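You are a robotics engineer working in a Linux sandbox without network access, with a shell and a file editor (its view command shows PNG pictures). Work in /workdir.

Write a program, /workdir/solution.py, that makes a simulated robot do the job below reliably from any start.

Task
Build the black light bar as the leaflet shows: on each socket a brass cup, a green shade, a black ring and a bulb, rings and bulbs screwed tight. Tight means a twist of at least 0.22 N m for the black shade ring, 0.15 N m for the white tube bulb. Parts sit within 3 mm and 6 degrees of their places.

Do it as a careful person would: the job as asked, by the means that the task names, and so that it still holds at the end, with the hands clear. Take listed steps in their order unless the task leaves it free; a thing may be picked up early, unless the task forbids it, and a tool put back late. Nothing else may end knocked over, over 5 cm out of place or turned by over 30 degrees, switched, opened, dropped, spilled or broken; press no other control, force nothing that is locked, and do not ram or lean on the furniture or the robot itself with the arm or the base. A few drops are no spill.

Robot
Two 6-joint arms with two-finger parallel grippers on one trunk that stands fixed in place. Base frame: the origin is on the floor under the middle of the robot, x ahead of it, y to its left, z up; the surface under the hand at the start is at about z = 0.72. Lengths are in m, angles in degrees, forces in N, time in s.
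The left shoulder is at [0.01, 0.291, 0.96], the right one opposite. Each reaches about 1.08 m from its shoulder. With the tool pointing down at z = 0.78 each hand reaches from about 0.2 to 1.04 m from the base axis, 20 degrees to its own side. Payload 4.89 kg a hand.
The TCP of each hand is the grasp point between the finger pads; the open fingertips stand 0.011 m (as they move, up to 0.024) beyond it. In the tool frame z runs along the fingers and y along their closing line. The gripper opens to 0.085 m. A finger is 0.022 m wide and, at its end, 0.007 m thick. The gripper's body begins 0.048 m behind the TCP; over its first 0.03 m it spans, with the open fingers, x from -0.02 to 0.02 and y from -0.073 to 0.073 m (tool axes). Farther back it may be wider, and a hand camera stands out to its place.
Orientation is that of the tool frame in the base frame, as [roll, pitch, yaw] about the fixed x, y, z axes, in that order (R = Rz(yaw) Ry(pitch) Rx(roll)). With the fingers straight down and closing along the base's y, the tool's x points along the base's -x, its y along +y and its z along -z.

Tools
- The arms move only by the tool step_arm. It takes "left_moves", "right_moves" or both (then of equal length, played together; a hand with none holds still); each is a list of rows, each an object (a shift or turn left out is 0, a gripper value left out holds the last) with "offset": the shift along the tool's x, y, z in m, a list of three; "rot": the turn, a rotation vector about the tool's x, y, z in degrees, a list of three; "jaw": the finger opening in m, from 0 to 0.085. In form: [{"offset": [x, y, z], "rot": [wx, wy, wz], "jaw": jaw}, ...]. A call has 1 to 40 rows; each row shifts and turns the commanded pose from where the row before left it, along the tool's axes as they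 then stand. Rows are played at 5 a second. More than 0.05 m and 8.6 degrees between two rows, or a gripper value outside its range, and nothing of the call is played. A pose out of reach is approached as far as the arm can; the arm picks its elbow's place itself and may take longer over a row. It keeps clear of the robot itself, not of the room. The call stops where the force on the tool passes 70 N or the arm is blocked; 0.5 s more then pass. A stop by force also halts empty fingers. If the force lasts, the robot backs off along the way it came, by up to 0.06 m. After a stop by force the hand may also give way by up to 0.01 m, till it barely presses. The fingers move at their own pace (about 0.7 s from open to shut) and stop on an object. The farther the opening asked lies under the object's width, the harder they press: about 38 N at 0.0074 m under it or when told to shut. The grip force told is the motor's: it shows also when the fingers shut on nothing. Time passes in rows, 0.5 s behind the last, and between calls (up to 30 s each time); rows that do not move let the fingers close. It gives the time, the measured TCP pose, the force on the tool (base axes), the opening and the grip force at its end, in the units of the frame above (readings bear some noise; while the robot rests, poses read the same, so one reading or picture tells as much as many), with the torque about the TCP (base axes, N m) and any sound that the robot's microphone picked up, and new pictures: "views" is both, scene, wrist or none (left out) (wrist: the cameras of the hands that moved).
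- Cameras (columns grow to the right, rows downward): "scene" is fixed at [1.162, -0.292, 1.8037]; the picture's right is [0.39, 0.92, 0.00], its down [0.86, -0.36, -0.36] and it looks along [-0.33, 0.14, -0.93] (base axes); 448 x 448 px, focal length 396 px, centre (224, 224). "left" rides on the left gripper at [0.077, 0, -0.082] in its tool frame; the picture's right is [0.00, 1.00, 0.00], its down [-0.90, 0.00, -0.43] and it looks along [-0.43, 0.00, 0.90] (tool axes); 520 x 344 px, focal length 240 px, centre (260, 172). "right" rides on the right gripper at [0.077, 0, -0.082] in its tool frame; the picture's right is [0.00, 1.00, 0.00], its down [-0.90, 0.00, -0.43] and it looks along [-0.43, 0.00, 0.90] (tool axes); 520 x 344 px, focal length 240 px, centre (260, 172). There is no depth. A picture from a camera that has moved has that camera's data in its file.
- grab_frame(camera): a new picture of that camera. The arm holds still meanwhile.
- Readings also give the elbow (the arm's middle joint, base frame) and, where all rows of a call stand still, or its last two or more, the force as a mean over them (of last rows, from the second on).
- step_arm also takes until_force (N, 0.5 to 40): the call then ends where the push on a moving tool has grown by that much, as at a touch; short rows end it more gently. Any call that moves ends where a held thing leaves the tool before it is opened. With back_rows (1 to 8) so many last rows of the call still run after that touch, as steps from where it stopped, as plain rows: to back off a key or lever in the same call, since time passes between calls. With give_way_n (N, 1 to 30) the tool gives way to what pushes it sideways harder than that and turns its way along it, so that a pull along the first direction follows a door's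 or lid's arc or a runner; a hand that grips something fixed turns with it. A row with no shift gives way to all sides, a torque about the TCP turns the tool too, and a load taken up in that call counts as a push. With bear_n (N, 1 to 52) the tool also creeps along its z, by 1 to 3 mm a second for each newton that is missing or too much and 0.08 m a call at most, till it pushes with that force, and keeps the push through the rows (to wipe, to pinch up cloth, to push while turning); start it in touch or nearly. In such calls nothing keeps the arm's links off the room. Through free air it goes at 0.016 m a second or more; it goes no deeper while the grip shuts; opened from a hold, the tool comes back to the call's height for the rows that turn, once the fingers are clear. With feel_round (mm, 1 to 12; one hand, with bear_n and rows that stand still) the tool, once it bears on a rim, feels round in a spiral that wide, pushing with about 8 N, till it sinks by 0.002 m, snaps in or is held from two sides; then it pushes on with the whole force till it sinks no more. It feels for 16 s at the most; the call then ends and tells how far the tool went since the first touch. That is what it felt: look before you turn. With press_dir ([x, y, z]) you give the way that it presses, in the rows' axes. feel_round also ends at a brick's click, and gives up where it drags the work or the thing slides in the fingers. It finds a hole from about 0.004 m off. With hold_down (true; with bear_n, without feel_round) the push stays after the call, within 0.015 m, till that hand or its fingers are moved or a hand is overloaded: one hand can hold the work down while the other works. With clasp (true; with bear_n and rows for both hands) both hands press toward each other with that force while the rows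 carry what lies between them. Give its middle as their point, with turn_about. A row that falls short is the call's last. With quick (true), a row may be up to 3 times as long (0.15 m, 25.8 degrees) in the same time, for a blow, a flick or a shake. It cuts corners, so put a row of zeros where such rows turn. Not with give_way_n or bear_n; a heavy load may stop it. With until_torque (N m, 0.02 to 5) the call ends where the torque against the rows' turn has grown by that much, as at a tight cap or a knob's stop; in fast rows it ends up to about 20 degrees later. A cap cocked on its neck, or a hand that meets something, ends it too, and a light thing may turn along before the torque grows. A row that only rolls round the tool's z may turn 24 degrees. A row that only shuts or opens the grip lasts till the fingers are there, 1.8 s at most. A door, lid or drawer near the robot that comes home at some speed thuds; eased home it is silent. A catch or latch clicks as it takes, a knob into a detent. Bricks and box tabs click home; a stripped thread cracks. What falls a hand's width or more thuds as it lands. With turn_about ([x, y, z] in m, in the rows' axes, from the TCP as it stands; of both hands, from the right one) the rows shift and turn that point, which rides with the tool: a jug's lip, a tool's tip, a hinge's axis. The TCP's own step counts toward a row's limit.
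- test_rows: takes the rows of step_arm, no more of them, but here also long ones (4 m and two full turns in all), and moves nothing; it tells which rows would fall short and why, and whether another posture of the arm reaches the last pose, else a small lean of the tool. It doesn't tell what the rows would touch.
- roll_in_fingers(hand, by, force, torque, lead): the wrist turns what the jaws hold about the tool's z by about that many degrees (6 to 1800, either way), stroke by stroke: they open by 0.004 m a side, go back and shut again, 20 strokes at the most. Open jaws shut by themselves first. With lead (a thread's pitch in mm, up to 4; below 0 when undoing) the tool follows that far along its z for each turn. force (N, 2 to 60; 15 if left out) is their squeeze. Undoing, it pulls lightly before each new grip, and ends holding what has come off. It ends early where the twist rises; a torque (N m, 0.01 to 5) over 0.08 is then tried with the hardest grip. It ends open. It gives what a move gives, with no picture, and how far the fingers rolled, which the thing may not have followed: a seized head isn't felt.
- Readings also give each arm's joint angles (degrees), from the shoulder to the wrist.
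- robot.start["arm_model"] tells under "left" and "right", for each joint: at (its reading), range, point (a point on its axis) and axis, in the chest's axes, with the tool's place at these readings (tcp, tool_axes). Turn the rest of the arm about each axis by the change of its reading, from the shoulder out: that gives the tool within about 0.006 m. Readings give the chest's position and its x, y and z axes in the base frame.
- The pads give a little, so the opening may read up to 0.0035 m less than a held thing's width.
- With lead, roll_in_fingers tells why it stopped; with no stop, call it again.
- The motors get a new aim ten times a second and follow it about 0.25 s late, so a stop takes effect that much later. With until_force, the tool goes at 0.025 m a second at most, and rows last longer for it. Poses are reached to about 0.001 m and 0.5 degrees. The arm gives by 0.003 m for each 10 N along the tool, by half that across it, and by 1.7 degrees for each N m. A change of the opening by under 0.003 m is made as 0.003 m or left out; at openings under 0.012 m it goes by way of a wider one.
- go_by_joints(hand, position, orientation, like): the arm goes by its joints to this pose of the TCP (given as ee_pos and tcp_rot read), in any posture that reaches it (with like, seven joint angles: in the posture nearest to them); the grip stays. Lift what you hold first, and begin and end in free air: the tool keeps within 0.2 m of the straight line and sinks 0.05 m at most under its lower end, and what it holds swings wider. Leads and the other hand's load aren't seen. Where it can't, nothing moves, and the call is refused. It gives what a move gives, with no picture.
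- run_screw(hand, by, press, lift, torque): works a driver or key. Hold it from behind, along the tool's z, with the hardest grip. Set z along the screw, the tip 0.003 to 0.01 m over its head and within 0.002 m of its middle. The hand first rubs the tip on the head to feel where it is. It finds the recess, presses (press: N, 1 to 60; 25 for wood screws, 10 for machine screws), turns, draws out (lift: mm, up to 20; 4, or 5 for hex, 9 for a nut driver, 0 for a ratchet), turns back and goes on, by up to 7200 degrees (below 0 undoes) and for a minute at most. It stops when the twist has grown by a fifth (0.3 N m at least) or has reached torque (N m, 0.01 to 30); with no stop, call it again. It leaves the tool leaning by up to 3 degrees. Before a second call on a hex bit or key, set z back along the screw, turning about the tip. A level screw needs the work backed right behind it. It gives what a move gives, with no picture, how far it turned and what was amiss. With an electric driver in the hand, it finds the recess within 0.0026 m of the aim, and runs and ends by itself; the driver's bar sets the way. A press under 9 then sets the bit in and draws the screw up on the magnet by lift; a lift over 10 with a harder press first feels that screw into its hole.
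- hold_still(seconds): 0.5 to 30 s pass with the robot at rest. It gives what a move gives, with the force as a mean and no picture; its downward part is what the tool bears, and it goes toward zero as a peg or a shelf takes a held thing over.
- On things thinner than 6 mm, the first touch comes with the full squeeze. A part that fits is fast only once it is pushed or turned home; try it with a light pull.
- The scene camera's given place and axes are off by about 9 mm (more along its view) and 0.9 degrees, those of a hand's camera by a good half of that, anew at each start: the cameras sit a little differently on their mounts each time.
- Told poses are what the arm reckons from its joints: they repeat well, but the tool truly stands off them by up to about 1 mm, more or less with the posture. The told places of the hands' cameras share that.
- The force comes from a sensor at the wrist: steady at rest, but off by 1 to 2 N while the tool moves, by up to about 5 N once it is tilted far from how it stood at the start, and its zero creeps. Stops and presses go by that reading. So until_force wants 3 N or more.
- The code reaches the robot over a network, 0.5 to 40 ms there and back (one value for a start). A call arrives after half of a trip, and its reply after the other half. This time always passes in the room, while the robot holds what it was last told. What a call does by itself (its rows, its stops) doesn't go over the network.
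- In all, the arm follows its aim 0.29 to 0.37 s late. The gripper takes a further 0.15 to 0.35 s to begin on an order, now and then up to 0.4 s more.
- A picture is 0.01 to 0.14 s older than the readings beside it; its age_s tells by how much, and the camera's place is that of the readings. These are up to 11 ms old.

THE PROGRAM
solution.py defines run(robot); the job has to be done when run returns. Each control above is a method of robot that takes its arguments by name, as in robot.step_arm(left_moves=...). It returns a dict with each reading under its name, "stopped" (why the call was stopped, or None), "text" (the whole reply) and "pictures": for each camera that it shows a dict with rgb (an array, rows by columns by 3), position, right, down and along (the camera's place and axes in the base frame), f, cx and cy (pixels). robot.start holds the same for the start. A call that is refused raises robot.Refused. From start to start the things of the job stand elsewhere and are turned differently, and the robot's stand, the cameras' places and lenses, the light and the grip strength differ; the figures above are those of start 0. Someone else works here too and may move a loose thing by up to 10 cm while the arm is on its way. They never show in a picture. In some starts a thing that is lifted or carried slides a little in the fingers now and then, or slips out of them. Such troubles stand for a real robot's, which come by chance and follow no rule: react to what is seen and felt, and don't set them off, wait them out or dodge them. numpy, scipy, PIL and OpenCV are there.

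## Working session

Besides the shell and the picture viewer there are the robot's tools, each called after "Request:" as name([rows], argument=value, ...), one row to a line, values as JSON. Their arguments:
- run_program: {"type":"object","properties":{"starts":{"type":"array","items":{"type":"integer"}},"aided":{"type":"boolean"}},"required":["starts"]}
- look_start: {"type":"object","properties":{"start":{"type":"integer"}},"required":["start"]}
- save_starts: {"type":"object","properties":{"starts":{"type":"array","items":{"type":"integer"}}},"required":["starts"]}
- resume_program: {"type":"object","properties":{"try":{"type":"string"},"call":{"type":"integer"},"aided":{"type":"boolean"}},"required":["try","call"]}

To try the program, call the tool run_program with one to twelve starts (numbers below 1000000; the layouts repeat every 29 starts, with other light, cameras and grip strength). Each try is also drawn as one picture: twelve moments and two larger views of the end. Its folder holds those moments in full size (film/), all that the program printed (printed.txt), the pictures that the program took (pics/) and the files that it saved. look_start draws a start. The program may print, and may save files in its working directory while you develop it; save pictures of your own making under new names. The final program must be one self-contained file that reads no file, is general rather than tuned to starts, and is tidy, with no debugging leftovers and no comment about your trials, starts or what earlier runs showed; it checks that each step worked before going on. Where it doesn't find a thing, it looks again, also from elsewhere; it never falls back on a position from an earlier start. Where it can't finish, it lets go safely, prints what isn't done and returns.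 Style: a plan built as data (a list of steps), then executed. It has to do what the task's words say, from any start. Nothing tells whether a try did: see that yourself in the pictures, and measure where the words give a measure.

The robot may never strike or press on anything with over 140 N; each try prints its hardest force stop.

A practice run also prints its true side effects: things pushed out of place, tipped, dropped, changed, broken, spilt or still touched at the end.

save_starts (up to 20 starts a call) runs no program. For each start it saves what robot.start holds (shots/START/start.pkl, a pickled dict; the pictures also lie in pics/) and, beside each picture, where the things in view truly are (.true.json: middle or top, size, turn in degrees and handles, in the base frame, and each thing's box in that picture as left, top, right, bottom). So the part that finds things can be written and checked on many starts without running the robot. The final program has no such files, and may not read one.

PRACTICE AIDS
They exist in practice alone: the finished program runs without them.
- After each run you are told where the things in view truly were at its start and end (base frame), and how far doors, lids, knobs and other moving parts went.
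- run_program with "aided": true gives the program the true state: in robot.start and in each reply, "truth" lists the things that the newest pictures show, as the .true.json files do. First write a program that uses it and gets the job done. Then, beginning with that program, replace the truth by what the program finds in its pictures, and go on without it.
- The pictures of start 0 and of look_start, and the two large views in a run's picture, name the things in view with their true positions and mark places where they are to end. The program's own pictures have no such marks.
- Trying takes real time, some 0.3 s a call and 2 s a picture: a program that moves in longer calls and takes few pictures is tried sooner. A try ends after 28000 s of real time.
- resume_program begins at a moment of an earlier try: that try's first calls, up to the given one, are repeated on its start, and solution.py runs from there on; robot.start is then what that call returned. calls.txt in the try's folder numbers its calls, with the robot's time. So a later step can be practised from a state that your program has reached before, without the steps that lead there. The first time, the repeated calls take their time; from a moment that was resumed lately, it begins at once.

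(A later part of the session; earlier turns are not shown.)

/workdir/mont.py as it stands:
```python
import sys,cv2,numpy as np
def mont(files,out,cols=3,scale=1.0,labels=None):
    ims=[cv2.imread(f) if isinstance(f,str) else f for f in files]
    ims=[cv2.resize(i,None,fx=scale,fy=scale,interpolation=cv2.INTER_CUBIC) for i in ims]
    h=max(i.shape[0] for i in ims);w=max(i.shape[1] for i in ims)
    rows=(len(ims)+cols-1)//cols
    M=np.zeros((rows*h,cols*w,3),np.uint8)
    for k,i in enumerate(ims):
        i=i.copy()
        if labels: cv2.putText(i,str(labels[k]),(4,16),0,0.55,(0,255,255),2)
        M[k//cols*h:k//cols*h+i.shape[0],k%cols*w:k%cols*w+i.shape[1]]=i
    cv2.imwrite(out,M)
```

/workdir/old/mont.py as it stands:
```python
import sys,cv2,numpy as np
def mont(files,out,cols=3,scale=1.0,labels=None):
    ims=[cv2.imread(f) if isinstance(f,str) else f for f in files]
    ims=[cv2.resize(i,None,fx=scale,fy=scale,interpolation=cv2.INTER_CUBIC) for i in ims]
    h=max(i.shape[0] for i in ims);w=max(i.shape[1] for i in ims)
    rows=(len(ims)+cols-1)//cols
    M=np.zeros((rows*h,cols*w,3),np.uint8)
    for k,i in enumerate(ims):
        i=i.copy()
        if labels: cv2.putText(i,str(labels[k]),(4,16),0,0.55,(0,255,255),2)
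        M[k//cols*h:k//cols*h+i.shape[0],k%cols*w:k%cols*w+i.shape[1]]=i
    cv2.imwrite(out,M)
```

```bash
cd /workdir && cat src/f_survey.py
```

```text
# ---------------------------------------------------------------- finding the things

WORK_AREA = (0.7, 0.0), (0.45, 0.8)         # middle and half size of the floor plan that the arms can reach
LOOKOUTS = Arm.PARKED + np.array([(0, 0, 0, 0, 0, 0), (15, 10, -15, -15, 0, 60), (15, 10, -15, 10, 0, -50),
                                  (20, 15, -25, -30, 0, 0)])    # high postures to look from while the room is unknown


def find_bar(view, centre, half):
    """The bar is where three sockets stand in a row. Returns its agreement and the bar as it appears."""
    spots = patch(centre, half, KINDS["socket"].grid)
    sockets = [thing.pose[:3, 3] for _, thing in candidates(view, "socket", [STANDING], spots, [], 14)]
    found = []
    for a, b in combinations(sockets, 2):
        steps = np.linalg.norm(b - a) / (SOCKETS[1] - SOCKETS[0])
        for middle in [(a + b) / 2] if abs(steps - 2) < 0.15 else [a, b] if abs(steps - 1) < 0.08 else []:
            bar = Thing("bar", shift(middle) @ turn(Z, np.degrees(np.arctan2(*(b - a)[1::-1]))))
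            Fit({bar: ROUGHLY}).run([(view, bar)], [], 0.006)
            found.append((view.agreement(bar, [], 0.8), bar))
    return max(found, key=lambda pair: pair[0], default=(0.0, None))


def find_more(view, kind, rests, spots, known, count):
    """Up to count things of a kind that a view shows and that are not known yet, each with its agreement."""
    for thing in known:
        spots = spots[thing.distance(spots + place(rests[0], KINDS[kind].middle * Z)) > 0.008]
    found = candidates(view, kind, rests, spots, known, 2 * count + 4)
    if kind == "bulb":
        for block, hole in product([thing for thing in known if thing.kind == "block"], BLOCK_HOLES):
            bulb = Thing(kind, block.pose @ shift((hole, 0, 0.004)))
            Fit({bulb: IN_BLOCK}).run([(view, bulb)], known, 0.005)
            found.append((view.agreement(bulb, known, 0.6), bulb))
    kept = []
    for agreement, thing in sorted(found, key=lambda pair: -pair[0]):
        if len(kept) < count and not overlaps(thing, [other for _, other in kept]):
            kept.append((agreement, thing))
    return kept


class TableMap:
    """Where the views show bare table, on a grid that runs along and across the bar. The scene view comes first."""

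    STEP = 0.01

    def __init__(self, views, bar, things):
        self.pose = bar.pose
        self.along, self.across = np.arange(-80, 81) * self.STEP, np.arange(-70, 71) * self.STEP
        self.points = place(self.pose, np.stack(np.meshgrid(self.along, self.across, [0.0], indexing="ij"), -1)[:, :, 0])
        sample = bar.distance(self.points) < 0.12
        votes = np.zeros((2,) + sample.shape)
        for view in views:
            seen = view.shows(self.points.reshape(-1, 3), things, 0.008).reshape(sample.shape)
            colour = np.log(view.sample(cv2.GaussianBlur(view.rgb, (0, 0), 1.0), view.pixels(self.points)) + 8)
            if (seen & sample).sum() > 100:
                colour -= np.median(colour[seen & sample], axis=0)
                light = colour.mean(-1)
                tint = np.linalg.norm(colour - light[..., None], axis=-1)
                votes += seen, seen & (tint < 0.11) & (np.abs(light) < 0.8)
                sample = sample if view is not views[0] else votes[1] > 0
        self.seen, self.bare = votes > 0
        self.sides = [self.edge(self.across, *votes[:, np.abs(self.along) < 0.45].sum(1), way) for way in (-1, 1)]
        self.within = (self.across > self.sides[0] + 0.025) & (self.across < self.sides[1] - 0.025)
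        self.ends = [self.edge(self.along, *votes[..., self.within].sum(2), way) for way in (-1, 1)]

    def edge(self, places, seen, bare, way):
        """How far one way the table is seen to go: till strip after strip shows next to nothing of it."""
        order = np.flatnonzero((places * way > 0) & (seen >= 18))[::way]
        if not len(order):
            raise Trouble("too little of the table is to be seen")
        gain = np.cumsum(np.minimum(bare[order] / seen[order] / 0.25 - 1, 1))
        going = np.logical_and.accumulate(np.maximum.accumulate(gain) - gain < 5)
        return places[order[gain[going].argmax()]] + way * self.STEP / 2

    def spots(self, step, inset):
        """Spots on the floor plan that lie this far inside the table's edges."""
        low, high = np.array([self.ends, self.sides]).T
        return place(self.pose, patch((low + high) / 2, (high - low) / 2 - inset, step)) * (1, 1, 0)

    def open_spots(self, step):
        """Spots on the table where a part could be, which leaves out the middle of any clutter."""
        spots = self.spots(step, 0.012)
        clutter = cv2.blur((self.seen & ~self.bare).astype(np.float32), (13, 13))
        cells = np.rint((local(self.pose, spots)[:, :2] - (self.along[0], self.across[0])) / self.STEP).astype(int)
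        return spots[clutter[tuple(np.clip(cells, 0, np.array(clutter.shape) - 1).T)] < 0.62]

    def bounds(self, things):
        """Places to keep out of: a wall where the table isn't seen to go on, and whatever else stands beyond the job."""
        def beyond(way, start, height):
            return Box((0.5, 2.0, height), self.pose @ shift((way * (start + 0.5), 0, 0)))

        boxes = []
        unknown = (self.seen & ~self.bare)[:, self.within].sum(1) >= 5
        unknown |= self.seen[:, self.within].mean(1) < 0.3
        for way, end in zip((-1, 1), self.ends):
            job = max(way * local(self.pose, thing.middle)[0] + min(KINDS[thing.kind].size, 0.06) for thing in things)
            clear = min(way * self.along[unknown & (way * self.along > job + 0.02)], default=0.8) - 0.015
            if way * end < self.along[-1] - 0.06:
                boxes.append(beyond(way, max(way * end, job - 0.02) + 0.033, 2.0))
            if clear < way * end - 0.06:
                boxes += [beyond(way, clear, 0.1), beyond(way, clear + 0.17, 0.3)]
        return boxes


class Eyes:
    """Finds the things and keeps the room's record of them true."""

    def __init__(self, rig, room, hands):
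        self.rig, self.room, self.hands = rig, room, hands
        self.mount = Mount(np.eye(4))
        self.views, self.table, self.phantoms = [], None, []

    def overview(self):
        """The scene camera's view, with both arms parked."""
        for hand in self.hands:
            hand.park()
        picture = self.rig.call("grab_frame", camera="scene")["pictures"]["scene"]
        balls = [hand.arm.balls(hand.joints, hand.balls())[:2] for hand in self.hands]
        return View(picture, self.mount, [np.concatenate(column) for column in zip(*balls)])

    def survey(self):
        """Find the bar, the furniture of the job and the parts, as exactly as uncalibrated cameras allow.

        Each survey adds the hand cameras' views from another lookout."""
        self.views = [self.overview()] + self.views[1:]
        lookout = LOOKOUTS[len(self.views) // 2 % len(LOOKOUTS)]
        for hand in self.hands:
            hand.sweep([hand.joints, lookout])
            self.views.append(hand.look())
            hand.sweep([hand.joints, Arm.PARKED])
        things = self.room.things = []
        sightings = (find_bar(view, *WORK_AREA) for view in self.views)
        things += islice((bar for agreement, bar in sightings if agreement > SEEN), 1)
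        if not things:
            raise Trouble("the bar is nowhere to be seen")
        self.find_furniture("leaflet", patch(*WORK_AREA, KINDS["leaflet"].grid), self.views)
        self.settle()
        self.find_furniture("block", patch(self.room.bar.middle, (0.35, 0.55), KINDS["block"].grid), self.views)
        self.table = TableMap(self.views, self.room.bar, things)
        self.complete(self.views[0], LIKELY)
        self.settle()
        self.map_table()

    def find_furniture(self, kind, spots, views):
        things = self.room.things
        sightings = (pair for view in views for pair in find_more(view, kind, usual_rests(kind), spots, things, 1))
        things += list(islice((thing for agreement, thing in sightings if agreement > SEEN + 0.05), 1))
        if not self.room.all(kind):
            raise Trouble(f"the {kind} is nowhere to be seen")

    def settle(self, bar=None):
        """Correct the scene camera so that all that it shows stands on the table, and the bar where it is known to be."""
        view, things = self.views[0], self.room.things
        matches = [view.match(thing, things, 2) for thing in things]
        for thing in things:
            if thing.kind not in PARTS:
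                thing.pose = shift((TABLE - thing.pose[2, 3]) * Z) @ thing.pose
        freedoms = {self.mount: SCENE_CAMERA, **{thing: ON_TABLE._replace(shifts=(1, 1, 1e-4)) for thing in things}}
        if bar is not None:
            del freedoms[self.room.bar]
            self.room.bar.pose = bar
        fit = Fit(freedoms)
        for slack in (30, 5, 1):
            fit.solve(matches, slack)

    def map_table(self):
        self.table = TableMap(self.views, self.room.bar, self.room.things)
        self.room.bounds = self.table.bounds(self.room.things)
        self.room.spots = self.table.spots(0.02, 0.075)

    def calibrate(self, planner):
        """Learn how the hand cameras sit by looking at the sockets from several sides; then correct the scene camera."""
        bar = Thing("bar", self.room.bar.pose)
        matches = []
        for hand in self.hands:
            seen = []
            for tool in planner.calibration_views(hand):
                hand.travel(tool)
                view = hand.look()
                agreement, apparent = find_bar(view, bar.middle, 0.23)
                if agreement > SEEN and np.linalg.norm((apparent.middle - bar.middle)[:2]) < 0.07:
                    apparent.pose = apparent.pose @ turn(Z, 180 * (apparent.pose[:3, 0] @ bar.pose[:3, 0] < 0))
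                    seen.append(view.match(apparent, [], 2)._replace(thing=bar))
            hand.park()
            if len(seen) < 4:
                raise Trouble(f"the {hand.side} camera saw too little of the sockets")
            matches += seen
        fit = Fit({bar: ON_TABLE._replace(shifts=(1, 1, 1e-4)), **{hand.mount: HAND_CAMERA for hand in self.hands}})
        for slack in (30, 5, 1):
            fit.solve(matches, slack)
        fit.run([(match.view, bar) for match in matches], [], 0.003)
        if np.median([match.view.agreement(bar, []) for match in matches]) < SEEN:
            raise Trouble("the views of the sockets don't agree")
        self.settle(bar.pose)
        self.map_table()
        self.room.doubt = 0.0

    def missing(self):
        return [kind for kind in ("shade", "bulb", "cup", "ring") if len(self.room.all(kind)) < len(SOCKETS)]

    def complete(self, view, least, fallen=False, near=None):
        """Add the missing parts that this view shows."""
        things = self.room.things
        for kind in self.missing():
            spots = self.table.open_spots(KINDS[kind].grid)
            if near is not None:
                spots = spots[np.linalg.norm(spots[:, :2] - near[:2], axis=1) < 0.2]
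            count = len(SOCKETS) - len(self.room.all(kind))
            found = find_more(view, kind, usual_rests(kind), spots, things, count + len(self.phantoms))
            if fallen and kind in ("cup", "ring"):
                found += find_more(view, kind, yawed(kind, lying(kind))[:180 // KINDS[kind].turn_step], spots, things, count)
            for agreement, thing in sorted(found, key=lambda pair: -pair[0]):
                fooled = view.mount is self.mount and any(np.linalg.norm(thing.middle - p) < 0.02 for p in self.phantoms)
                if agreement > least and kind in self.missing() and not fooled and not overlaps(thing, things):
                    things.append(thing)

    def refit(self, view, thing, least):
        """Bring a thing on the table to where a view shows it, if that is near where it was."""
        in_block = thing.kind == "bulb" and thing.axis[2] > 0.8
        freedom = IN_BLOCK._replace(shifts=(0.01, 0.01, 1e-4)) if in_block else ON_TABLE
        agreement, pose = locate(view, thing, self.room.without(thing), freedom, nudges(0.006, 0.012))
        if agreement > least:
            thing.pose = pose
        thing.proven |= agreement > GOOD and view.mount is not self.mount
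        return agreement > least

    def in_sight(self, view, thing):
        return len(view.edges(thing, self.room.things).points) > 0.5 * len(thing.edges(view.eye).points)

    def look_from(self, hand, tool):
        make_way(self.hands, hand)
        hand.travel(tool)
        return hand.look()

    def look_round(self, view, target):
        """Refit a part and its neighbours from a close view; those that have gone are sought near by."""
        things = self.room.things
        if target.socket is not None:
            self.refit_bar(view)
        near = [thing for thing in self.room.on_table() + self.room.all("block")
                if thing is target or thing.distance(target.middle) < 0.1 and self.in_sight(view, thing)]
        for thing in near:
            if not self.refit(view, thing, SEEN if thing is target else 0.2) and thing.kind in PARTS:
                self.strike_out(thing)
        if any(thing not in things for thing in near):
            self.complete(view, GOOD, near=target.middle)
            if self.missing():
                raise Trouble(f"a {self.missing()[0]} is not where it was thought to be")

    def strike_out(self, thing):
        self.room.things.remove(thing)
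        self.phantoms.append(thing.middle)

    def take_stock(self, planner):
        """Look the whole table over; parts that the scene camera shows poorly or not at all are left to the hand cameras."""
        view = self.overview()
        if self.refit_bar(view) < LIKELY:
            self.seek_bar(view)
        for thing in self.room.all("block") + self.room.on_table():
            if self.in_sight(view, thing) and not self.refit(view, thing, LIKELY):
                self.room.things.remove(thing)
        if not self.room.all("block"):
            self.find_furniture("block", self.table.spots(KINDS["block"].grid, 0.03), [view])
        self.complete(view, SEEN + 0.1)
        self.complete(view, GOOD, fallen=True)
        self.seek(planner)
        self.seek_on_sockets(planner)
        self.complete(view, LIKELY, fallen=True)
        if self.missing():
            raise Trouble(f"a {self.missing()[0]} is nowhere to be seen")
        for thing in self.room.on_table():
            if thing in self.room.things and not thing.proven and view.agreement(thing, self.room.things) < SURE:
                vantage = planner.vantage(self.hands, thing.middle, 0.25)
                if not vantage:
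                    self.strike_out(thing)
                    raise Trouble(f"what looks like a {thing.kind} lies out of reach")
                self.look_round(self.look_from(*vantage), thing)

    def seek(self, planner):
        for spot in sorted(self.table.spots(0.2, 0.1), key=lambda spot: np.linalg.norm(spot - self.room.bar.middle)):
            vantage = self.missing() and planner.vantage(self.hands, spot + TABLE * Z)
            if vantage:
                self.complete(self.look_from(*vantage), SEEN + 0.1, fallen=True, near=spot)

    def seek_on_sockets(self, planner):
        for kind in self.missing():
            for socket in self.room.open_to(Thing(kind, STANDING)):
                thing = Thing(kind, self.room.seat(socket, SOCKET_TOP), socket=socket)
                if kind in self.missing():
                    self.room.things.append(thing)
                    if not self.inspect(thing, [], self.hands, planner):
                        self.room.things.remove(thing)

    def seek_bar(self, view):
        """Find the bar anew after it has been shifted."""
        bar = self.room.bar
        agreement, found = find_bar(view, bar.middle, 0.3)
        if agreement > SEEN:
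            yaw = np.degrees(np.arctan2(*found.pose[1::-1, 0])) + 180 * (found.pose[:3, 0] @ bar.pose[:3, 0] < 0)
            self.room.move_bar(shift(found.middle * (1, 1, 0)) @ STANDING @ turn(Z, yaw))
            self.refit_bar(view)

    def refit_bar(self, view):
        """Bring the bar, with what is on it, to where a view shows it; returns the agreement."""
        bar = self.room.bar
        agreement, pose = locate(view, bar, self.room.without(bar), NEARLY_FIXED, nudges(0.005), 0.05)
        if agreement > LIKELY:
            self.room.move_bar(pose)
        return agreement

    def refit_hold(self, view, hand):
        """See how the part sits in the fingers, between which it may have slid; returns the agreement."""
        thing, axes = hand.held, hand.pose[:3, :3]
        freedom = Freedom((0.004, 0.0005, 0.004), (4 if thing.kind == "shade" else 0.7, 1.5 if thing.kind == "bulb" else 5, 0.7), axes)
        slides = shift([length * way @ axes[:, [0, 2, 1]].T for length in (0.005, 0.01) for way in spokes(np.arange(8) * np.pi / 4)])
        agreement, pose = locate(view, thing, self.room.without(thing), freedom, slides, enough=0.87, toll=8)
        if agreement > LIKELY:
            thing.pose, hand.hold = pose, np.linalg.inv(pose) @ hand.pose
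        return agreement

    def seating(self, views, thing):
        """How well, and in what pose, views show a part on its socket: on the axis or, failing that, hung up askew."""
        def fitted(pose, freedom, reach):
            trial = Thing(thing.kind, pose)
            Fit({trial: freedom}).run([(view, trial) for view in views], others, reach)
            return np.mean([view.agreement(trial, others) for view in views]), trial.pose

        part, others, top = PARTS[thing.kind], self.room.without(thing), self.room.seat(thing.socket, SOCKET_TOP)
        fits = [fitted(self.room.seat(thing.socket, height), ON_SOCKET, 0.004) for height in {part.set_down, part.home, SOCKET_TOP}]
        if max(agreement for agreement, _ in fits) < SURE and len(views) > 1 and thing.kind in ("cup", "ring"):
            for off, way in product((0.006, 0.018), spokes(np.arange(8) * np.pi / 4)):
                askew = shift(off * way) @ about(top[:3, 3], turn(np.cross(Z, way), 29)) @ top @ shift(-0.008 * Z)
                fits.append(fitted(askew, ANYHOW, 0.006))
        return max(fits, key=lambda fit: fit[0])

    def inspect(self, thing, views, hands, planner):
        """See how a part sits on its socket, from a second side if there is doubt; returns whether it is there at all."""
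        agreement, pose = self.seating(views, thing) if views else (0.0, None)
        for _ in range(2 - len(views)):
            vantage = agreement < SURE and planner.vantage(hands, thing.middle, 0.2, *views)
            if vantage:
                views = views + [self.look_from(*vantage)]
                agreement, pose = self.seating(views, thing)
        if agreement > SEEN + 0.05:
            seat = self.room.seat(thing.socket, PARTS[thing.kind].set_down)
            thing.seated = gap(seat, pose)[0] < SEAT_SLACK and angle(pose[:3, 2], Z) < 10
            thing.pose = seat if thing.seated else pose
        return agreement > SEEN + 0.05
```

```bash
cd /workdir && cat src/g_job.py; cat hooks/dev.py; cat hooks/resume.py; cat build.py; cat ed.py
```

```text
# -------------------------------------------------------------------------- the job

class Job:
    """The steps of the job. Each checks its own result, raises Trouble if it isn't right, and may be tried again."""

    def __init__(self, robot):
        start = robot.start
        arms = [Arm(side, np.add(start["arm_model"][side]["point"][0], start["chest position"])) for side in ("left", "right")]
        self.rig, self.room = Rig(robot), Room(arms)
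        self.hands = [Hand(self.rig, self.room, arm) for arm in arms]
        self.eyes, self.planner = Eyes(self.rig, self.room, self.hands), Planner(self.room)

    def hand_of(self, arm):
        """The hand of an arm, the other arm having made way for it."""
        hand = self.hands[self.room.arms.index(arm)]
        make_way(self.hands, hand)
        return hand

    def clear_view(self):
        parked = Arm.PARKED
        for hand in self.hands:
            rise = hand.arm.tool(parked)[2, 3] - hand.pose[2, 3]
            hand.line(shift(max(rise, 0) * Z) @ hand.pose)
            hand.sweep([hand.joints, parked])

    def survey(self):
        self.eyes.survey()

    def calibrate(self):
        self.eyes.calibrate(self.planner)

    def take_stock(self):
        self.eyes.take_stock(self.planner)

    def make_room(self):
        """Move the parts that would be out of reach behind the shades."""
        for _ in range(2 * len(SOCKETS)):
            move = self.planner.early_move()
            if not move:
                return
            self.carry(move)

    def fit(self, kind, count):
        """Bring parts of a kind to the sockets until this many sit there."""
        for _ in range(8):
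            if len(self.room.seated(kind)) >= count:
                return
            self.carry(self.planner.next_move(kind))
        raise Trouble(f"no {kind} got to its socket")

    def screw(self, kind, count):
        """Screw parts of a kind down until this many are tight; one whose thread doesn't take is set on anew."""
        for _ in range(5):
            self.fit(kind, count)
            slack = [thing for thing in self.room.seated(kind) if not thing.tight]
            if not slack:
                return
            self.tighten(slack[0])
        raise Trouble(f"the {kind} doesn't get tight")

    def carry(self, move):
        """Make one carry, unless a close look at the part shows that it has to be planned anew."""
        hand, before = self.hand_of(move.arm), move.thing.pose
        hand.set_jaw(move.grasp.opening)
        hand.travel(table_tracks(move.pick[None])[0, -1])
        self.eyes.look_round(hand.look(), move.thing)
        move = move.thing in self.room.things and gap(before, move.thing.pose)[0] < 0.015 and self.planner.kept(move, before)
        if move:
            self.take(hand, move)
            if move.socket is None:
                self.put_down(hand, move.drop)
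            else:
                self.put_on(hand, move.socket, move.drop)

    def take(self, hand, move):
        pick, _, near, hover = table_tracks(move.pick[None])[0]
        hand.line(near)
        hand.reach_down(pick, move.thing)
        hand.grip(move.thing, move.grasp, pick)
        move.thing.socket, move.thing.rolled = None, 0.0
        hand.line(hover, 0.01)

    def put_down(self, hand, drop):
        """Lay the held part on the table."""
        thing = hand.held
        drop, near, _, hover = table_tracks(drop[None])[0]
        hand.travel(hover)
        hand.line(near, 0.01)
        hand.feel(shift(-0.003 * Z) @ drop, 5)
        hand.release(hand.grasp.opening)
        thing.pose = resting(thing)
        hand.line(hover, 0.01)

    def put_on(self, hand, socket, drop):
        """Set the held part on a socket, let go, and see that it sits there.

        A bulb that sinks past the mouth of the thread would only spin there, so it is taken on to another socket."""
        thing, part = hand.held, PARTS[hand.held.kind]
        while True:
            sunk = self.set_on(hand, socket, drop) < -SEAT_SLACK and thing.kind == "bulb"
            if sunk:
                thing.refused.add(socket)
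            untried = [other for other in self.room.open_to(thing) if sunk and other not in thing.refused]
            goal = self.planner.best_socket(hand.arm, thing, hand.hold, untried)
            if not goal:
                break
            self.lift_off(hand, thing)
            socket, drop, _ = goal
        hand.release(release_opening(thing.kind))
        thing.pose, thing.socket, thing.seated = self.room.seat(socket, part.home if untried else part.set_down), socket, not untried
        self.lift_off(hand, thing)
        self.check_seat(hand, thing)

    def set_on(self, hand, socket, drop):
        """Bring the held part down on a socket by sight and by feel; returns how far over its seat it stops."""
        thing = hand.held
        for miss in (0, 0.004, -0.004):     # a part may slide unseen along the camera's line of sight
            hand.travel(self.planner.socket_view(hand, socket_tracks(thing.kind, drop[None])[0, -1], socket))
            view = hand.look()
            self.eyes.refit_hold(view, hand)
            if self.eyes.refit_bar(view) < LIKELY:
                raise Trouble("the socket is not where it was")
            cost, drop = self.planner.set_on(hand.arm, thing, hand.hold, socket, like=drop)
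            if not np.isfinite(cost):
                raise Trouble(f"the {thing.kind} has shifted too far in the fingers")
            aim = shift(miss * unit(np.cross(drop[:3, 1], Z))) @ drop
            hand.travel(socket_tracks(thing.kind, aim[None])[0, -1])
            if self.insert(hand, aim):
                return hand.pose[2, 3] - drop[2, 3]
            self.lift_off(hand, thing)
        raise Trouble(f"the {thing.kind} doesn't go onto its socket")

    def insert(self, hand, drop):
        """Lower the held part till it bears, feeling for the opening if it stops short; returns whether it is in."""
        depth = SOCKET_TOP - PARTS[hand.held.kind].set_down
        hand.line(shift((depth + 0.006) * Z) @ drop, 0.005)
        for force in (6, 9):
            hand.feel(shift((drop[2, 3] - 0.009 - hand.pose[2, 3]) * Z) @ hand.pose, force)
            if hand.pose[2, 3] - drop[2, 3] < 0.003:
                return True
        felt = hand.play([Hand.STILL] * 5, bear_n=8, feel_round=5, press_dir=(-hand.pose[2, :3]).tolist())["stopped"]
        return hand.pose[2, 3] - drop[2, 3] < (depth - 0.005 if "held from two sides" in (felt or "") else 0.004)

    def lift_off(self, hand, thing):
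        """Rise from a part on a socket, with it or without, by as much as takes its foot well over the socket."""
        hand.line(shift(max(TABLE + SOCKET_TOP + 0.015 - thing.pose[2, 3], 0.02) * Z) @ hand.pose, 0.008)

    def check_seat(self, hand, thing):
        """Look at a part that was just let go on its socket. One that doesn't sit right stays loose, to be taken again."""
        if not self.eyes.inspect(thing, [hand.look()], [hand], self.planner):
            self.room.things.remove(thing)
            raise Trouble(f"the {thing.kind} is not on its socket")
        if thing.pose[2, 3] < TABLE + PARTS[thing.kind].set_down - SEAT_SLACK:
            self.room.note_refusal(thing)

    def tighten(self, thing):
        """Screw a part down until the twist rises. One that jams before the end of its thread is undone again."""
        part, hand = PARTS[thing.kind], self.reach_over(thing)
        fast = self.roll(hand, thing)
        jammed = fast and thing.rolled < 0.7 * part.thread
        if jammed:
            self.rig.call("roll_in_fingers", hand=hand.side, by=-thing.rolled - 360, force=30, lead=-part.pitch)
            hand.set_jaw(part.width + 0.01)
            thing.pose = self.room.seat(thing.socket, part.set_down)
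        elif not fast:
            self.room.note_refusal(thing)
        thing.tight = thing.seated = fast and not jammed
        hand.line(shift(0.044 * Z) @ hand.pose, 0.008)

    def reach_over(self, thing):
        """Put open fingers round a part on its socket from above; returns the hand."""
        arm, tool = self.planner.over_socket(thing, self.room.arms)
        hand = self.hand_of(arm)
        hand.set_jaw(PARTS[thing.kind].width + 0.01)
        hand.travel(shift(0.035 * Z) @ tool)
        self.eyes.refit_bar(hand.look())
        _, tool = self.planner.over_socket(thing, [arm])
        hand.line(shift(0.025 * Z) @ tool, 0.008)
        hand.reach_down(tool, thing)
        return hand

    def roll(self, hand, thing):
        """Turn a part till it withstands its twist twice running; returns False if it goes on turning instead."""
        part = PARTS[thing.kind]
        for _ in range(8):
            reply = self.rig.call("roll_in_fingers", hand=hand.side, by=max(1.1 * part.thread - thing.rolled, 300),
                                  force=18, torque=part.twist, lead=part.pitch)
            stop, rolled = reply["stopped"], reply.get("fingers rolled", 0.0)
            if stop and "torque asked for" not in stop:
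                raise Trouble(f"screwing the {thing.kind} stopped: {stop}")
            thing.rolled += rolled
            thing.pose = self.room.seat(thing.socket, max(part.set_down - part.pitch * thing.rolled / 360_000, part.home))
            if stop and rolled < 40:
                return True
            if not stop and thing.rolled > 1.3 * part.thread:
                break
        return False

    def withdraw(self):
        for hand in self.hands:
            hand.park()

    def let_go(self):
        """After trouble: get the fingers clear, and lay down what they hold."""
        for hand in self.hands:
            if not hand.held:
                hand.set_jaw(min(hand.opening + 0.004, 0.085))
            hand.back_off()
            if hand.held:
                self.eyes.refit_hold(hand.look(), hand)
                self.put_down(hand, self.planner.set_down(hand.arm, hand.held, hand.grasp._replace(pose=hand.hold)))

    def recover(self):
        self.let_go()
        if self.room.doubt:
            self.survey()
        else:
            self.take_stock()


def resting(thing):
    """The pose in which a part that is let go just over the table comes to rest."""
    spot = shift(thing.middle * (1, 1, 0))
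    if thing.axis[2] > 0.8:
        return spot @ STANDING
    return spot @ turn(Z, np.degrees(np.arctan2(thing.axis[1], thing.axis[0]))) @ lying(thing.kind)


class Step(NamedTuple):
    title: str
    action: object
    arguments: tuple = ()


def build_plan():
    """The leaflet's order: all cups, all shades, the rings, the bulbs."""
    plan = [Step("move the arms out of the view", Job.clear_view),
            Step("find the bar and the parts", Job.survey),
            Step("calibrate the cameras", Job.calibrate),
            Step("make sure of every part", Job.take_stock)]
    for kind, part in PARTS.items():
        if kind == "shade":
            plan.append(Step("move the parts that the shades would shut in", Job.make_room))
        for count, which in enumerate(("first", "second", "third"), 1):
            plan.append(Step(f"put on the {which} {kind}", Job.fit, (kind, count)))
            if part.pitch:
                plan.append(Step(f"screw the {which} {kind} tight", Job.screw, (kind, count)))
    return plan + [Step("move the hands clear", Job.withdraw)]


def attempt(job, step, tries=7):
    """Do a step, recovering from trouble between tries; returns whether it is done."""
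    for number in range(tries):
        try:
            if number:
                job.recover()
            step.action(job, *step.arguments)
            return True
        except Trouble as trouble:
            print(f"Trouble with '{step.title}': {trouble}.")
    return False


def run(robot):
    job, plan = Job(robot), build_plan()
    for index, step in enumerate(plan):
        if not attempt(job, step):
            for action in (job.let_go, job.withdraw):
                try:
                    action()
                except Trouble as trouble:
                    print(f"While letting go: {trouble}.")
            print("Not done: " + "; ".join(left.title for left in plan[index:]) + ".")
            return
    print("The light bar is built.")
# development hook: logs to log.txt, pickles views; never part of the final program
import pickle,time,functools,sys
np.set_printoptions(precision=4,suppress=True,linewidth=200)
_LOG=open('log.txt','w');_T0=time.time();_S={'truth':[],'n':0,'job':None,'pic':0}
_NAMES={'brass socket cup':'cup','green enamel shade':'shade','black shade ring':'ring','white tube bulb':'bulb','bulb block':'block','leaflet':'leaflet','black light bar':'bar'}
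def log(*a):
    j=_S['job'];print(f"[{_S['n']} {j.rig.readings.get('time_s',0):.0f}s/{time.time()-_T0:.0f}]",*a,file=_LOG,flush=True)
def terr(t):
    c=[x for x in _S['truth'] if _NAMES.get(x['name'])==t.kind]
    if not c: return '-'
    x=min(c,key=lambda x:np.linalg.norm(np.array(x['centre'])-t.middle))
    return f"{np.round((t.middle-x['centre'])*1000,1)} tilt {angle(t.axis,Z):.0f}/{x['tilt']}"
_call=Rig.call
def call(self,control,**kw):
    r=_call(self,control,**kw);_S['n']+=1
    if r.get('pictures'):
        _S['truth']=r.get('truth',[]);_S['lastpics']=r['pictures']
    if r['stopped'] or control=='roll_in_fingers' or 'sound' in str(r.keys()):
        s=kw.get('hand') or ('left' if 'left_moves' in kw else 'right')
        log('   ',control,{k:v for k,v in kw.items() if not k.endswith('moves') and k!='press_dir'},(r['stopped'] or '').replace('the force on the tool changed by as much as was asked','TOUCH').split('; the commanded')[0],r.get(s+'_ee_pos'),r.get(s+'_tcp_rot'),'F',r.get(s+'_wrist_force'),'jaw',r.get(s+'_opening'),{k:v for k,v in r.items() if not k.startswith(('left','right','chest','pictures','text','truth','time_s','stopped'))})
    return r
Rig.call=call
_vinit=View.__init__
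def vinit(self,picture,mount,shields):
    _vinit(self,picture,mount,shields);j=_S['job'];self.n=_S['n']
    pickle.dump(dict(picture=picture,mount=mount.pose,shields=shields,truth=_S['truth'],things=[(t.kind,t.pose,t.socket) for t in j.room.things],state=[dict(vars(t)) for t in j.room.things],
        hands=[(h.side,h.pose,h.opening,h.held and j.room.things.index(h.held),h.hold) for h in j.hands]),open(f"view{_S['n']:04d}.pkl",'wb'))
View.__init__=vinit
_jinit=Job.__init__
def jinit(self,robot): _jinit(self,robot);_S['job']=self
Job.__init__=jinit
def wrap(cls,name,after):
    f=getattr(cls,name)
    @functools.wraps(f)
    def g(*a,**k):
        r=f(*a,**k);after(r,*a,**k);return r
    setattr(cls,name,g)
def _room(r,e,*a):
    for t in e.room.things: log('   ',t.kind,t.middle,f'{e.views[0].agreement(t,e.room.things):.2f}',terr0(t))
    log('   table',e.table.sides,e.table.ends,[(b.pose[1,3].round(3),b.half[2]) for b in e.room.bounds])
    for m in [e.mount]+[h.mount for h in e.hands]: log('   mount',m.pose[:3,3]*1000,Rotation.from_matrix(m.pose[:3,:3]).as_rotvec(degrees=True))
def terr0(t):
    k=_S['truth'];_S['truth']=_S.get('t0',[]);r=terr(t);_S['truth']=k;return r
wrap(Eyes,'overview',lambda r,e:_S.update(t0=_S['truth']))
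wrap(Eyes,'calibrate',_room);wrap(Eyes,'take_stock',lambda r,e,p:log('   stock',[(t.kind,t.middle.round(3).tolist()) for t in e.room.on_table()]))
wrap(Eyes,'strike_out',lambda r,e,t:log('    STRUCK',t.kind,t.middle))
wrap(Job,'tighten',lambda r,j,t:log('    TIGHT' if t.tight else '    NOTTIGHT',t.kind,t.socket,t.rolled))
wrap(Eyes,'refit',lambda r,e,v,t,l:(v.mount is not e.mount or not r) and log('    refit',t.kind,r,f'{v.agreement(t,e.room.things):.2f}',t.middle,terr(t)))
wrap(Eyes,'refit_bar',lambda r,e,v:log('    bar',f'{r:.2f}',e.room.bar.middle,f'{np.degrees(np.arctan2(*e.room.bar.pose[1::-1,0])):.2f}'))
def _hold(r,e,v,h):
    nom=Thing(h.held.kind,h.pose@np.linalg.inv(_S['hold0']))
    log('    hold',h.held.kind,f'{r:.2f}','slide',(h.held.middle-nom.middle)@h.pose[:3,:3]*1000,f'{angle(h.held.axis,nom.axis):.1f}deg','err',terr(h.held))
wrap(Eyes,'refit_hold',_hold)
wrap(Eyes,'seating',lambda r,e,v,t:log('    seating',t.kind,t.socket,f'{r[0]:.2f} {r[1][2,3]-TABLE:.4f}',terr(Thing(t.kind,r[1]))))
wrap(Planner,'next_move',lambda m,*a:log('  move',m.thing.kind,m.thing.middle,m.arm.side,f'cost {m.cost:.1f} pitch {angle(m.pick[:3,2],-Z):.0f} open {m.grasp.opening:.3f} socket',m.socket))
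wrap(Planner,'early_move',lambda m,*a:m and log('  early',m.thing.kind,m.thing.middle,m.arm.side,f'cost {m.cost:.1f}',m.drop[:3,3]))
wrap(Hand,'grip',lambda r,h,t,g,p:(log('    grip',h.opening),_S.update(hold0=h.hold)))
wrap(Job,'insert',lambda r,j,h,d:log('    insert',r,(h.pose[:3,3]-d[:3,3])*1000,h.reading('wrist_force')))
_attempt=attempt
def attempt(job,step,tries=7):
    log(step.title);return _attempt(job,step,tries)
_print=print
def print(*a,**k):
    if not k: log('!!!',*a)
    _print(*a,**k)
# development: continue from the state of an earlier run
import glob as _glob,re as _re
def restore(job,rdir,call):
    def ld(f): d=pickle.load(open(f,'rb'));d['n']=int(_re.findall(r'(\d+)\.pkl',f)[0]);return d
    ds=[ld(f) for f in sorted(_glob.glob(f'/workdir/runs/{rdir}/view*.pkl'))];_S['n']=call
    first=[d for d in ds if np.abs(d['mount']-np.eye(4)).max()>0 and d['picture']['rgb'].shape[1]!=448][0]
    last=[d for d in ds if d['n']<=max(call,first['n'])][-1]
    for d in ds:
        p=d['picture']
        if p['rgb'].shape[1]==448: job.eyes.mount.pose=d['mount'];continue
        k=int(np.argmin([np.linalg.norm(h[1][:3,3]-p['position']) for h in d['hands']]));h=job.hands[k]
        if np.abs(d['mount']-np.eye(4)).max()>0: h.mount.pose=d['mount']
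        h.view=View.__new__(View);_vinit(h.view,p,h.mount,d['shields']);h.camera=np.linalg.inv(d['hands'][k][1])@h.view.told
    job.eyes.views=[]
    for d,m in zip(ds[:3],[job.eyes.mount]+[h.mount for h in job.hands]):
        v=View.__new__(View);_vinit(v,d['picture'],m,d['shields']);job.eyes.views.append(v)
    job.room.things=[Thing(**t) for t in first['state']];job.eyes.map_table();job.room.things=[Thing(**t) for t in last['state']]
    job.room.doubt=0.0
import glob,sys
src=''.join(open(f).read() for f in sorted(glob.glob('/workdir/src/*.py')))
open('/workdir/prog.py','w').write(src)
if len(sys.argv)>1:
    open('/workdir/solution.py','w').write(src+''.join('\n\n'+open(f).read() for f in sys.argv[1:] if f!='final'))
def sub(f,a,b):
    s=open(f).read();assert s.count(a)==1,(f,a,s.count(a));open(f,'w').write(s.replace(a,b))
def between(f,a,b,new):
    s=open(f).read();i=s.index(a);j=s.index(b,i) if b else len(s);open(f,'w').write(s[:i]+new+s[j:])
A,B,C,D,H,F,G=['src/'+n+'.py' for n in ('a_shapes','b_arm','c_plan','d_vision','e_hand','f_survey','g_job')]
```

```bash
cd /workdir && cat summ.py vw.py world.py; ls runs/028_start83 | head -20; awk -F'[][ ]' '$2>=296 && $2<=330' runs/028_start83/log.txt | cut -c1-330
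```

```text
import sys,glob,re
for d in sorted(glob.glob(f'/workdir/runs/{int(sys.argv[1]):03d}_start*'),key=lambda d:int(d.split('start')[1])):
    L=open(d+'/log.txt').read().splitlines();s=int(d.split('start')[1])
    print(f'== {s} (layout {s%29})',L[-1][:90],'tight:',[round(float(l.split()[-1])) for l in L if ' TIGHT' in l])
    for l in L:
        if ('!!!' in l and 'is built' not in l) or 'STRUCK' in l or 'NOTTIGHT' in l or 'insert False' in l or 'thud' in l: print('   ',l[:190])
    p=open(d+'/printed.txt').read()
    if 'Traceback' in p: print(p[-900:])
# load pickled views of a run
import pickle,glob,sys,re
from world import *
from mont import mont
def rundir(r):
    a=str(r).split("_");return glob.glob(f"/workdir/runs/{int(a[0]):03d}_start"+(a[1] if a[1:] else "*"))[0]
def load(r,n,mount=None):
    d=pickle.load(open(f'{rundir(r)}/view{n:04d}.pkl','rb'))
    v=View(d['picture'],mount or Mount(d['mount']),d['shields']);v.n=n;v.d=d
    v.things=[Thing(k,p,socket=s) for k,p,s in d['things']]
    return v
def nums(r): return sorted(int(re.findall(r'(\d+)\.pkl',f)[0]) for f in glob.glob(f'{rundir(r)}/view*.pkl'))
def raw(v,scale=1): return cv2.resize(np.asarray(v.d['picture']['rgb'],np.uint8)[...,::-1],None,fx=scale,fy=scale,interpolation=cv2.INTER_CUBIC)
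def crop(im,v,p,half,scale):
    c=((v.pixels(p)+.5)*scale).astype(int);h=half*scale
    return cv2.copyMakeBorder(im,h,h,h,h,cv2.BORDER_CONSTANT)[max(c[1],0):max(c[1],0)+2*h,max(c[0],0):max(c[0],0)+2*h]
if __name__=='__main__':
    r=sys.argv[1];ns=[int(a) for a in sys.argv[2:] if a.isdigit()];sc=2 if len(ns)<=2 else 1
    vs=[load(r,n) for n in ns]
    mont([raw(v,sc) if 'raw' in sys.argv else draw(v,v.things,sc) for v in vs],'v/a.png',1 if sc==2 else 3 if len(ns)>4 else 2,labels=ns)
# offline helpers: rooms from the truth
import pickle,numpy as np
from prog import *
from tab import truth
np.set_printoptions(precision=4,suppress=True,linewidth=200)
NAMES={'brass socket cup':'cup','green enamel shade':'shade','black shade ring':'ring','white tube bulb':'bulb','bulb block':'block','leaflet':'leaflet'}
FLIP=(6,11,12,19,27)
def true_thing(t,flip=False):
    k=NAMES.get(t['name']);c=np.array(t['centre'],float)
    if k is None: return None
    if k=='bulb' and t['tilt']>45:
        return Thing(k,shift((c[0],c[1],0))@turn(Z,t['yaw']-90)@lying(k))
    if k=='block': return Thing(k,shift((c[0],c[1],TABLE))@turn(Z,t['yaw']+90))
    if k=='leaflet': return Thing(k,shift((c[0],c[1],TABLE))@turn(Z,t['yaw']))
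    return Thing(k,shift(c-KINDS[k].middle*Z))
def true_room(i):
    d=pickle.load(open(f'/workdir/shots/{i}/start.pkl','rb'))
    arms=[Arm(s,np.array(d['arm_model'][s]['point'][0] if isinstance(d['arm_model'][s],dict) and 'point' in d['arm_model'][s] else d['arm_model'][s]['joints'][0]['point'])+d['chest position']) for s in ('left','right')]
    room=Room(arms);T=truth(i)
    room.things=[x for x in (true_thing(t) for t in T) if x]
    return room,T,d
if __name__=='__main__':
    d=pickle.load(open('shots/0/start.pkl','rb'));print(d.keys());print(d['arm_model']['left'])
    for i in range(29):
        T=truth(i);print(i,[(t['name'],t['centre'],t['yaw']) for t in T if t['name'] not in NAMES or t['name'] in('bulb block','leaflet')],len([t for t in T if NAMES.get(t['name']) in PARTS]))
BAR={}
def true_bar(i,T):
    for t in T:
        if t['name']=='black light bar': return np.array(t['centre'][:2]),t['yaw']
    b=[t for t in T if t['name']=='bulb block'][0]['centre']
    return np.array({1:(.85,-.21),17:(.85,-.11),23:(.8,-.11)}.get(i,(b[0]+.07,b[1]-.3))),90
def full_room(i):
    d=pickle.load(open(f'/workdir/shots/{i}/start.pkl','rb'))
    arms=[Arm(s,np.array(d['arm_model'][s]['point'][0])+d['chest position']) for s in ('left','right')]
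    room=Room(arms);T=truth(i)
    room.things=[x for x in (true_thing(t) for t in T) if x]
    c,yaw=true_bar(i,T)
    bar=Thing('bar',shift((*c,TABLE))@turn(Z,yaw));room.things.append(bar)
    room.bounds=[Box((.5,2,2),bar.pose@shift((-.53-.5,0,0))),Box((.5,2,.1),bar.pose@shift((.55+.5,0,0))),Box((.5,2,.3),bar.pose@shift((.74+.5,0,0)))]
    g=np.stack(np.meshgrid(np.arange(-.43,.48,.02),np.arange(-.12,.46,.02),[0]),-1).reshape(-1,3)
    room.spots=place(bar.pose,g)*(1,1,0);room.doubt=0.0
    return room
def why(room,arm,tool,hand,without=()):
    q=arm.joints(tool)
    if not arm.in_range(q): return f'range {np.round(q)}'
    c,r,own=arm.balls(q,hand);res=[(own,'own',-1),]
    def add(d,name): k=int(np.argmin(d));res.append((d[k],name,k-19))
    add(c[:,2]-TABLE-r,'table')
    for n,b in enumerate(room.bounds): add(b.distance(c)-r,f'bound{n}')
    for t in room.things:
        if t not in without: add(t.distance(c)-r,t.kind)
    res.sort(key=lambda x:x[0])
    return f'{np.round(q)} '+' '.join(f'{n}:{k}:{d*1000:.1f}' for d,n,k in res[:3])
def draw(view,things,scale=2,known=None):
    im=cv2.resize(np.clip(view.rgb,0,255).astype(np.uint8)[...,::-1],None,fx=scale,fy=scale,interpolation=cv2.INTER_CUBIC).copy()
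    for t in things:
        m=view.match(t,things if known is None else known,2)
        good=(m.weights>.3)&(abs(m.misses())<1)
        for p,g in zip((view.pixels(place(t.pose,m.points))+.5)*scale,good):
            x,y=int(p[0]),int(p[1]);im[max(y-scale//3,0):y+1+scale//3,max(x-scale//3,0):x+1+scale//3]=(0,255,0) if g else (0,0,255)
    return im
def arm_shields(room,d):
    cs,rs=[],[]
    for a in room.arms:
        p=frame(Rotation.from_euler('xyz',d[a.side+'_tcp_rot'],degrees=True).as_matrix(),d[a.side+'_ee_pos'])
        c,r,_=a.balls(a.joints(p),hand_balls(.085));cs.append(c);rs.append(r)
    return np.concatenate(cs),np.concatenate(rs)
calls.txt
film
film.png
log.txt
pics
printed.txt
solution.py
view0005.pkl
view0007.pkl
view0010.pkl
view0014.pkl
view0016.pkl
view0018.pkl
view0020.pkl
view0022.pkl
view0024.pkl
view0026.pkl
view0031.pkl
view0033.pkl
view0035.pkl
[302 1346s/1069]     step_arm {'until_force': 5} stopped in row 8 (left hand): TOUCH [0.6801, -0.1493, 0.7529] [-179.9, -21.0, 71.8] F [-0.8, 0.7, -0.2] jaw 0.0443 {}
[304 1352s/1072]   move bulb [ 0.68   -0.1497  0.742 ] right cost 0.3 pitch 43 open 0.060 socket 0
[308 1369s/1078]     refit bulb True 0.73 [ 0.6783 -0.1484  0.742 ] [0.3 1.6 0. ] tilt 93/90
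[311 1377s/1081]     grip 0.044
[316 1394s/1094]     hold bulb 0.77 slide [-1.8053  0.2037 -2.5843] 0.4deg err [-1.4  0.2  4.1] tilt 1/4
[316 1394s/1094]     bar 0.78 [ 0.8473 -0.1588  0.7569] 89.81
[319 1400s/1098]     step_arm {'until_force': 6} stopped in row 4 (right hand): TOUCH [0.8387, -0.3083, 0.8645] [-179.0, 49.6, 179.9] F [0.7, 0.2, 0.7] jaw 0.044 {}
[320 1401s/1099]     step_arm {'until_force': 9} stopped in row 3 (right hand): TOUCH [0.839, -0.3088, 0.8595] [-179.3, 49.7, 179.6] F [1.5, -0.7, -1.4] jaw 0.044 {}
[321 1419s/1121]     insert False [-0.3114  0.5113  4.4852] [-4.7 -1.9  8.4]
[324 1424s/1129]     hold bulb 0.63 slide [ -1.6932  -0.8716 -10.8603] 1.1deg err [-6.1  0.5 11.1] tilt 3/5
[324 1424s/1129]     bar 0.24 [ 0.8473 -0.1588  0.7569] 89.81
[324 1424s/1129] !!! Trouble with 'put on the third bulb': the socket is not where it was.
[327 1430s/1136]     hold bulb 0.53 slide [  5.3536  -1.7175 -14.3393] 2.0deg err [-13.5   1.5   8.6] tilt 3/10
[327 1430s/1138] !!! Trouble with 'put on the third bulb': there is no place to put the bulb down.
[329 1435s/1143]     hold bulb 0.61 slide [  5.5213  -2.0799 -14.4974] 2.5deg err [-13.7   1.2   8.6] tilt 4/10
[329 1435s/1144] !!! Trouble with 'put on the third bulb': there is no place to put the bulb down.
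```

```bash
cd /workdir && awk -F'[][ ]' '$2>=255 && $2<=302' runs/028_start83/log.txt | cut -c1-260; sed -n '312,328p' runs/028_start83/calls.txt | cut -c1-400; python3 vw.py 28_83 316 324
```

```text
[255 1009s/841]     bar 0.80 [ 0.8479 -0.1595  0.7568] 89.90
[258 1092s/904]     roll_in_fingers {'hand': 'right', 'by': 1100.0000000000002, 'force': 18, 'torque': 0.32, 'lead': 3.6} the twist at the wrist rose to the torque asked for [0.8479, -0.1595, 0.8483] [179.9, -0.5, 115.1] F [-0.4, 0.2, 0.4] jaw 0.0657 {'fingers
[259 1104s/913]     roll_in_fingers {'hand': 'right', 'by': 300, 'force': 18, 'torque': 0.32, 'lead': 3.6} the twist at the wrist rose to the torque asked for [0.8478, -0.1591, 0.8487] [-180.0, -0.5, 111.1] F [-0.3, -0.2, -0.2] jaw 0.0663 {'fingers rolled': 0.
[260 1107s/914]     TIGHT bulb 1 1056.0
[260 1107s/914] put on the second bulb
[260 1107s/915]   move bulb [0.8179 0.2699 0.742 ] left cost 2.7 pitch 29 open 0.060 socket 2
[264 1123s/921]     refit bulb True 0.80 [0.8198 0.2684 0.742 ] [0.8 0.4 0. ] tilt 93/93
[264 1123s/921]     refit block True 0.98 [0.7804 0.1405 0.732 ] [ 0.4  0.5 -0. ] tilt 0/0
[267 1132s/924]     grip 0.045
[272 1147s/935]     hold bulb 0.84 slide [ 1.1696 -0.838  -0.4526] 0.5deg err [-0.5  0.  -0.1] tilt 1/1
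[272 1147s/935]     bar 0.88 [ 0.8475 -0.1592  0.7568] 89.90
[275 1153s/939]     step_arm {'until_force': 6} stopped in row 7 (left hand): TOUCH [0.8404, -0.0064, 0.8442] [178.9, 63.8, 160.9] F [6.7, 4.4, 4.8] jaw 0.045 {}
[275 1153s/939]     insert True [ 0.7729 -0.7323  0.7767] [6.7 4.4 4.8]
[278 1158s/942]     seating bulb 2 0.86 0.0632 [-0.2 -1.   0.7] tilt 1/0
[278 1158s/942] screw the second bulb tight
[283 1178s/950]     bar 0.88 [ 0.8489 -0.1594  0.7568] 89.88
[286 1268s/1018]     roll_in_fingers {'hand': 'right', 'by': 1100.0000000000002, 'force': 18, 'torque': 0.32, 'lead': 3.6} the twist at the wrist rose to the torque asked for [0.8485, -0.0094, 0.8499] [179.4, -0.3, -167.9] F [-0.5, -0.3, -0.8] jaw 0.066 {'fing
[287 1281s/1028]     roll_in_fingers {'hand': 'right', 'by': 300, 'force': 18, 'torque': 0.32, 'lead': 3.6} the twist at the wrist rose to the torque asked for [0.8486, -0.0091, 0.8502] [179.2, -0.4, -173.5] F [-0.6, 0.5, -0.7] jaw 0.0648 {'fingers rolled': 1.
[288 1284s/1029]     TIGHT bulb 2 1051.0
[288 1284s/1029] put on the third bulb
[288 1284s/1040]   move bulb [0.9448 0.1904 0.742 ] left cost 4.6 pitch 22 open 0.060 socket None
[292 1310s/1049]     refit bulb True 0.82 [0.9462 0.1895 0.742 ] [0.2 0.5 0. ] tilt 93/93
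[292 1310s/1049]     refit block True 0.94 [0.7805 0.1404 0.732 ] [ 0.5  0.4 -0. ] tilt 0/0
[295 1318s/1052]     grip 0.0443
[302 1346s/1069]     step_arm {'until_force': 5} stopped in row 8 (left hand): TOUCH [0.6801, -0.1493, 0.7529] [-179.9, -21.0, 71.8] F [-0.8, 0.7, -0.2] jaw 0.0443 {}
312 1380.8 s step_arm
313 1383.4 s step_arm
314 1391.3 s step_arm
315 1393.5 s step_arm
316 1394.5 s step_arm
317 1397.0 s step_arm
318 1398.8 s step_arm
319 1400.2 s step_arm
320 1401.4 s step_arm
321 1418.8 s step_arm
322 1420.9 s step_arm
323 1422.6 s step_arm
324 1423.6 s step_arm
325 1426.9 s step_arm
326 1429.1 s step_arm
327 1430.1 s step_arm
328 1433.7 s step_arm
```

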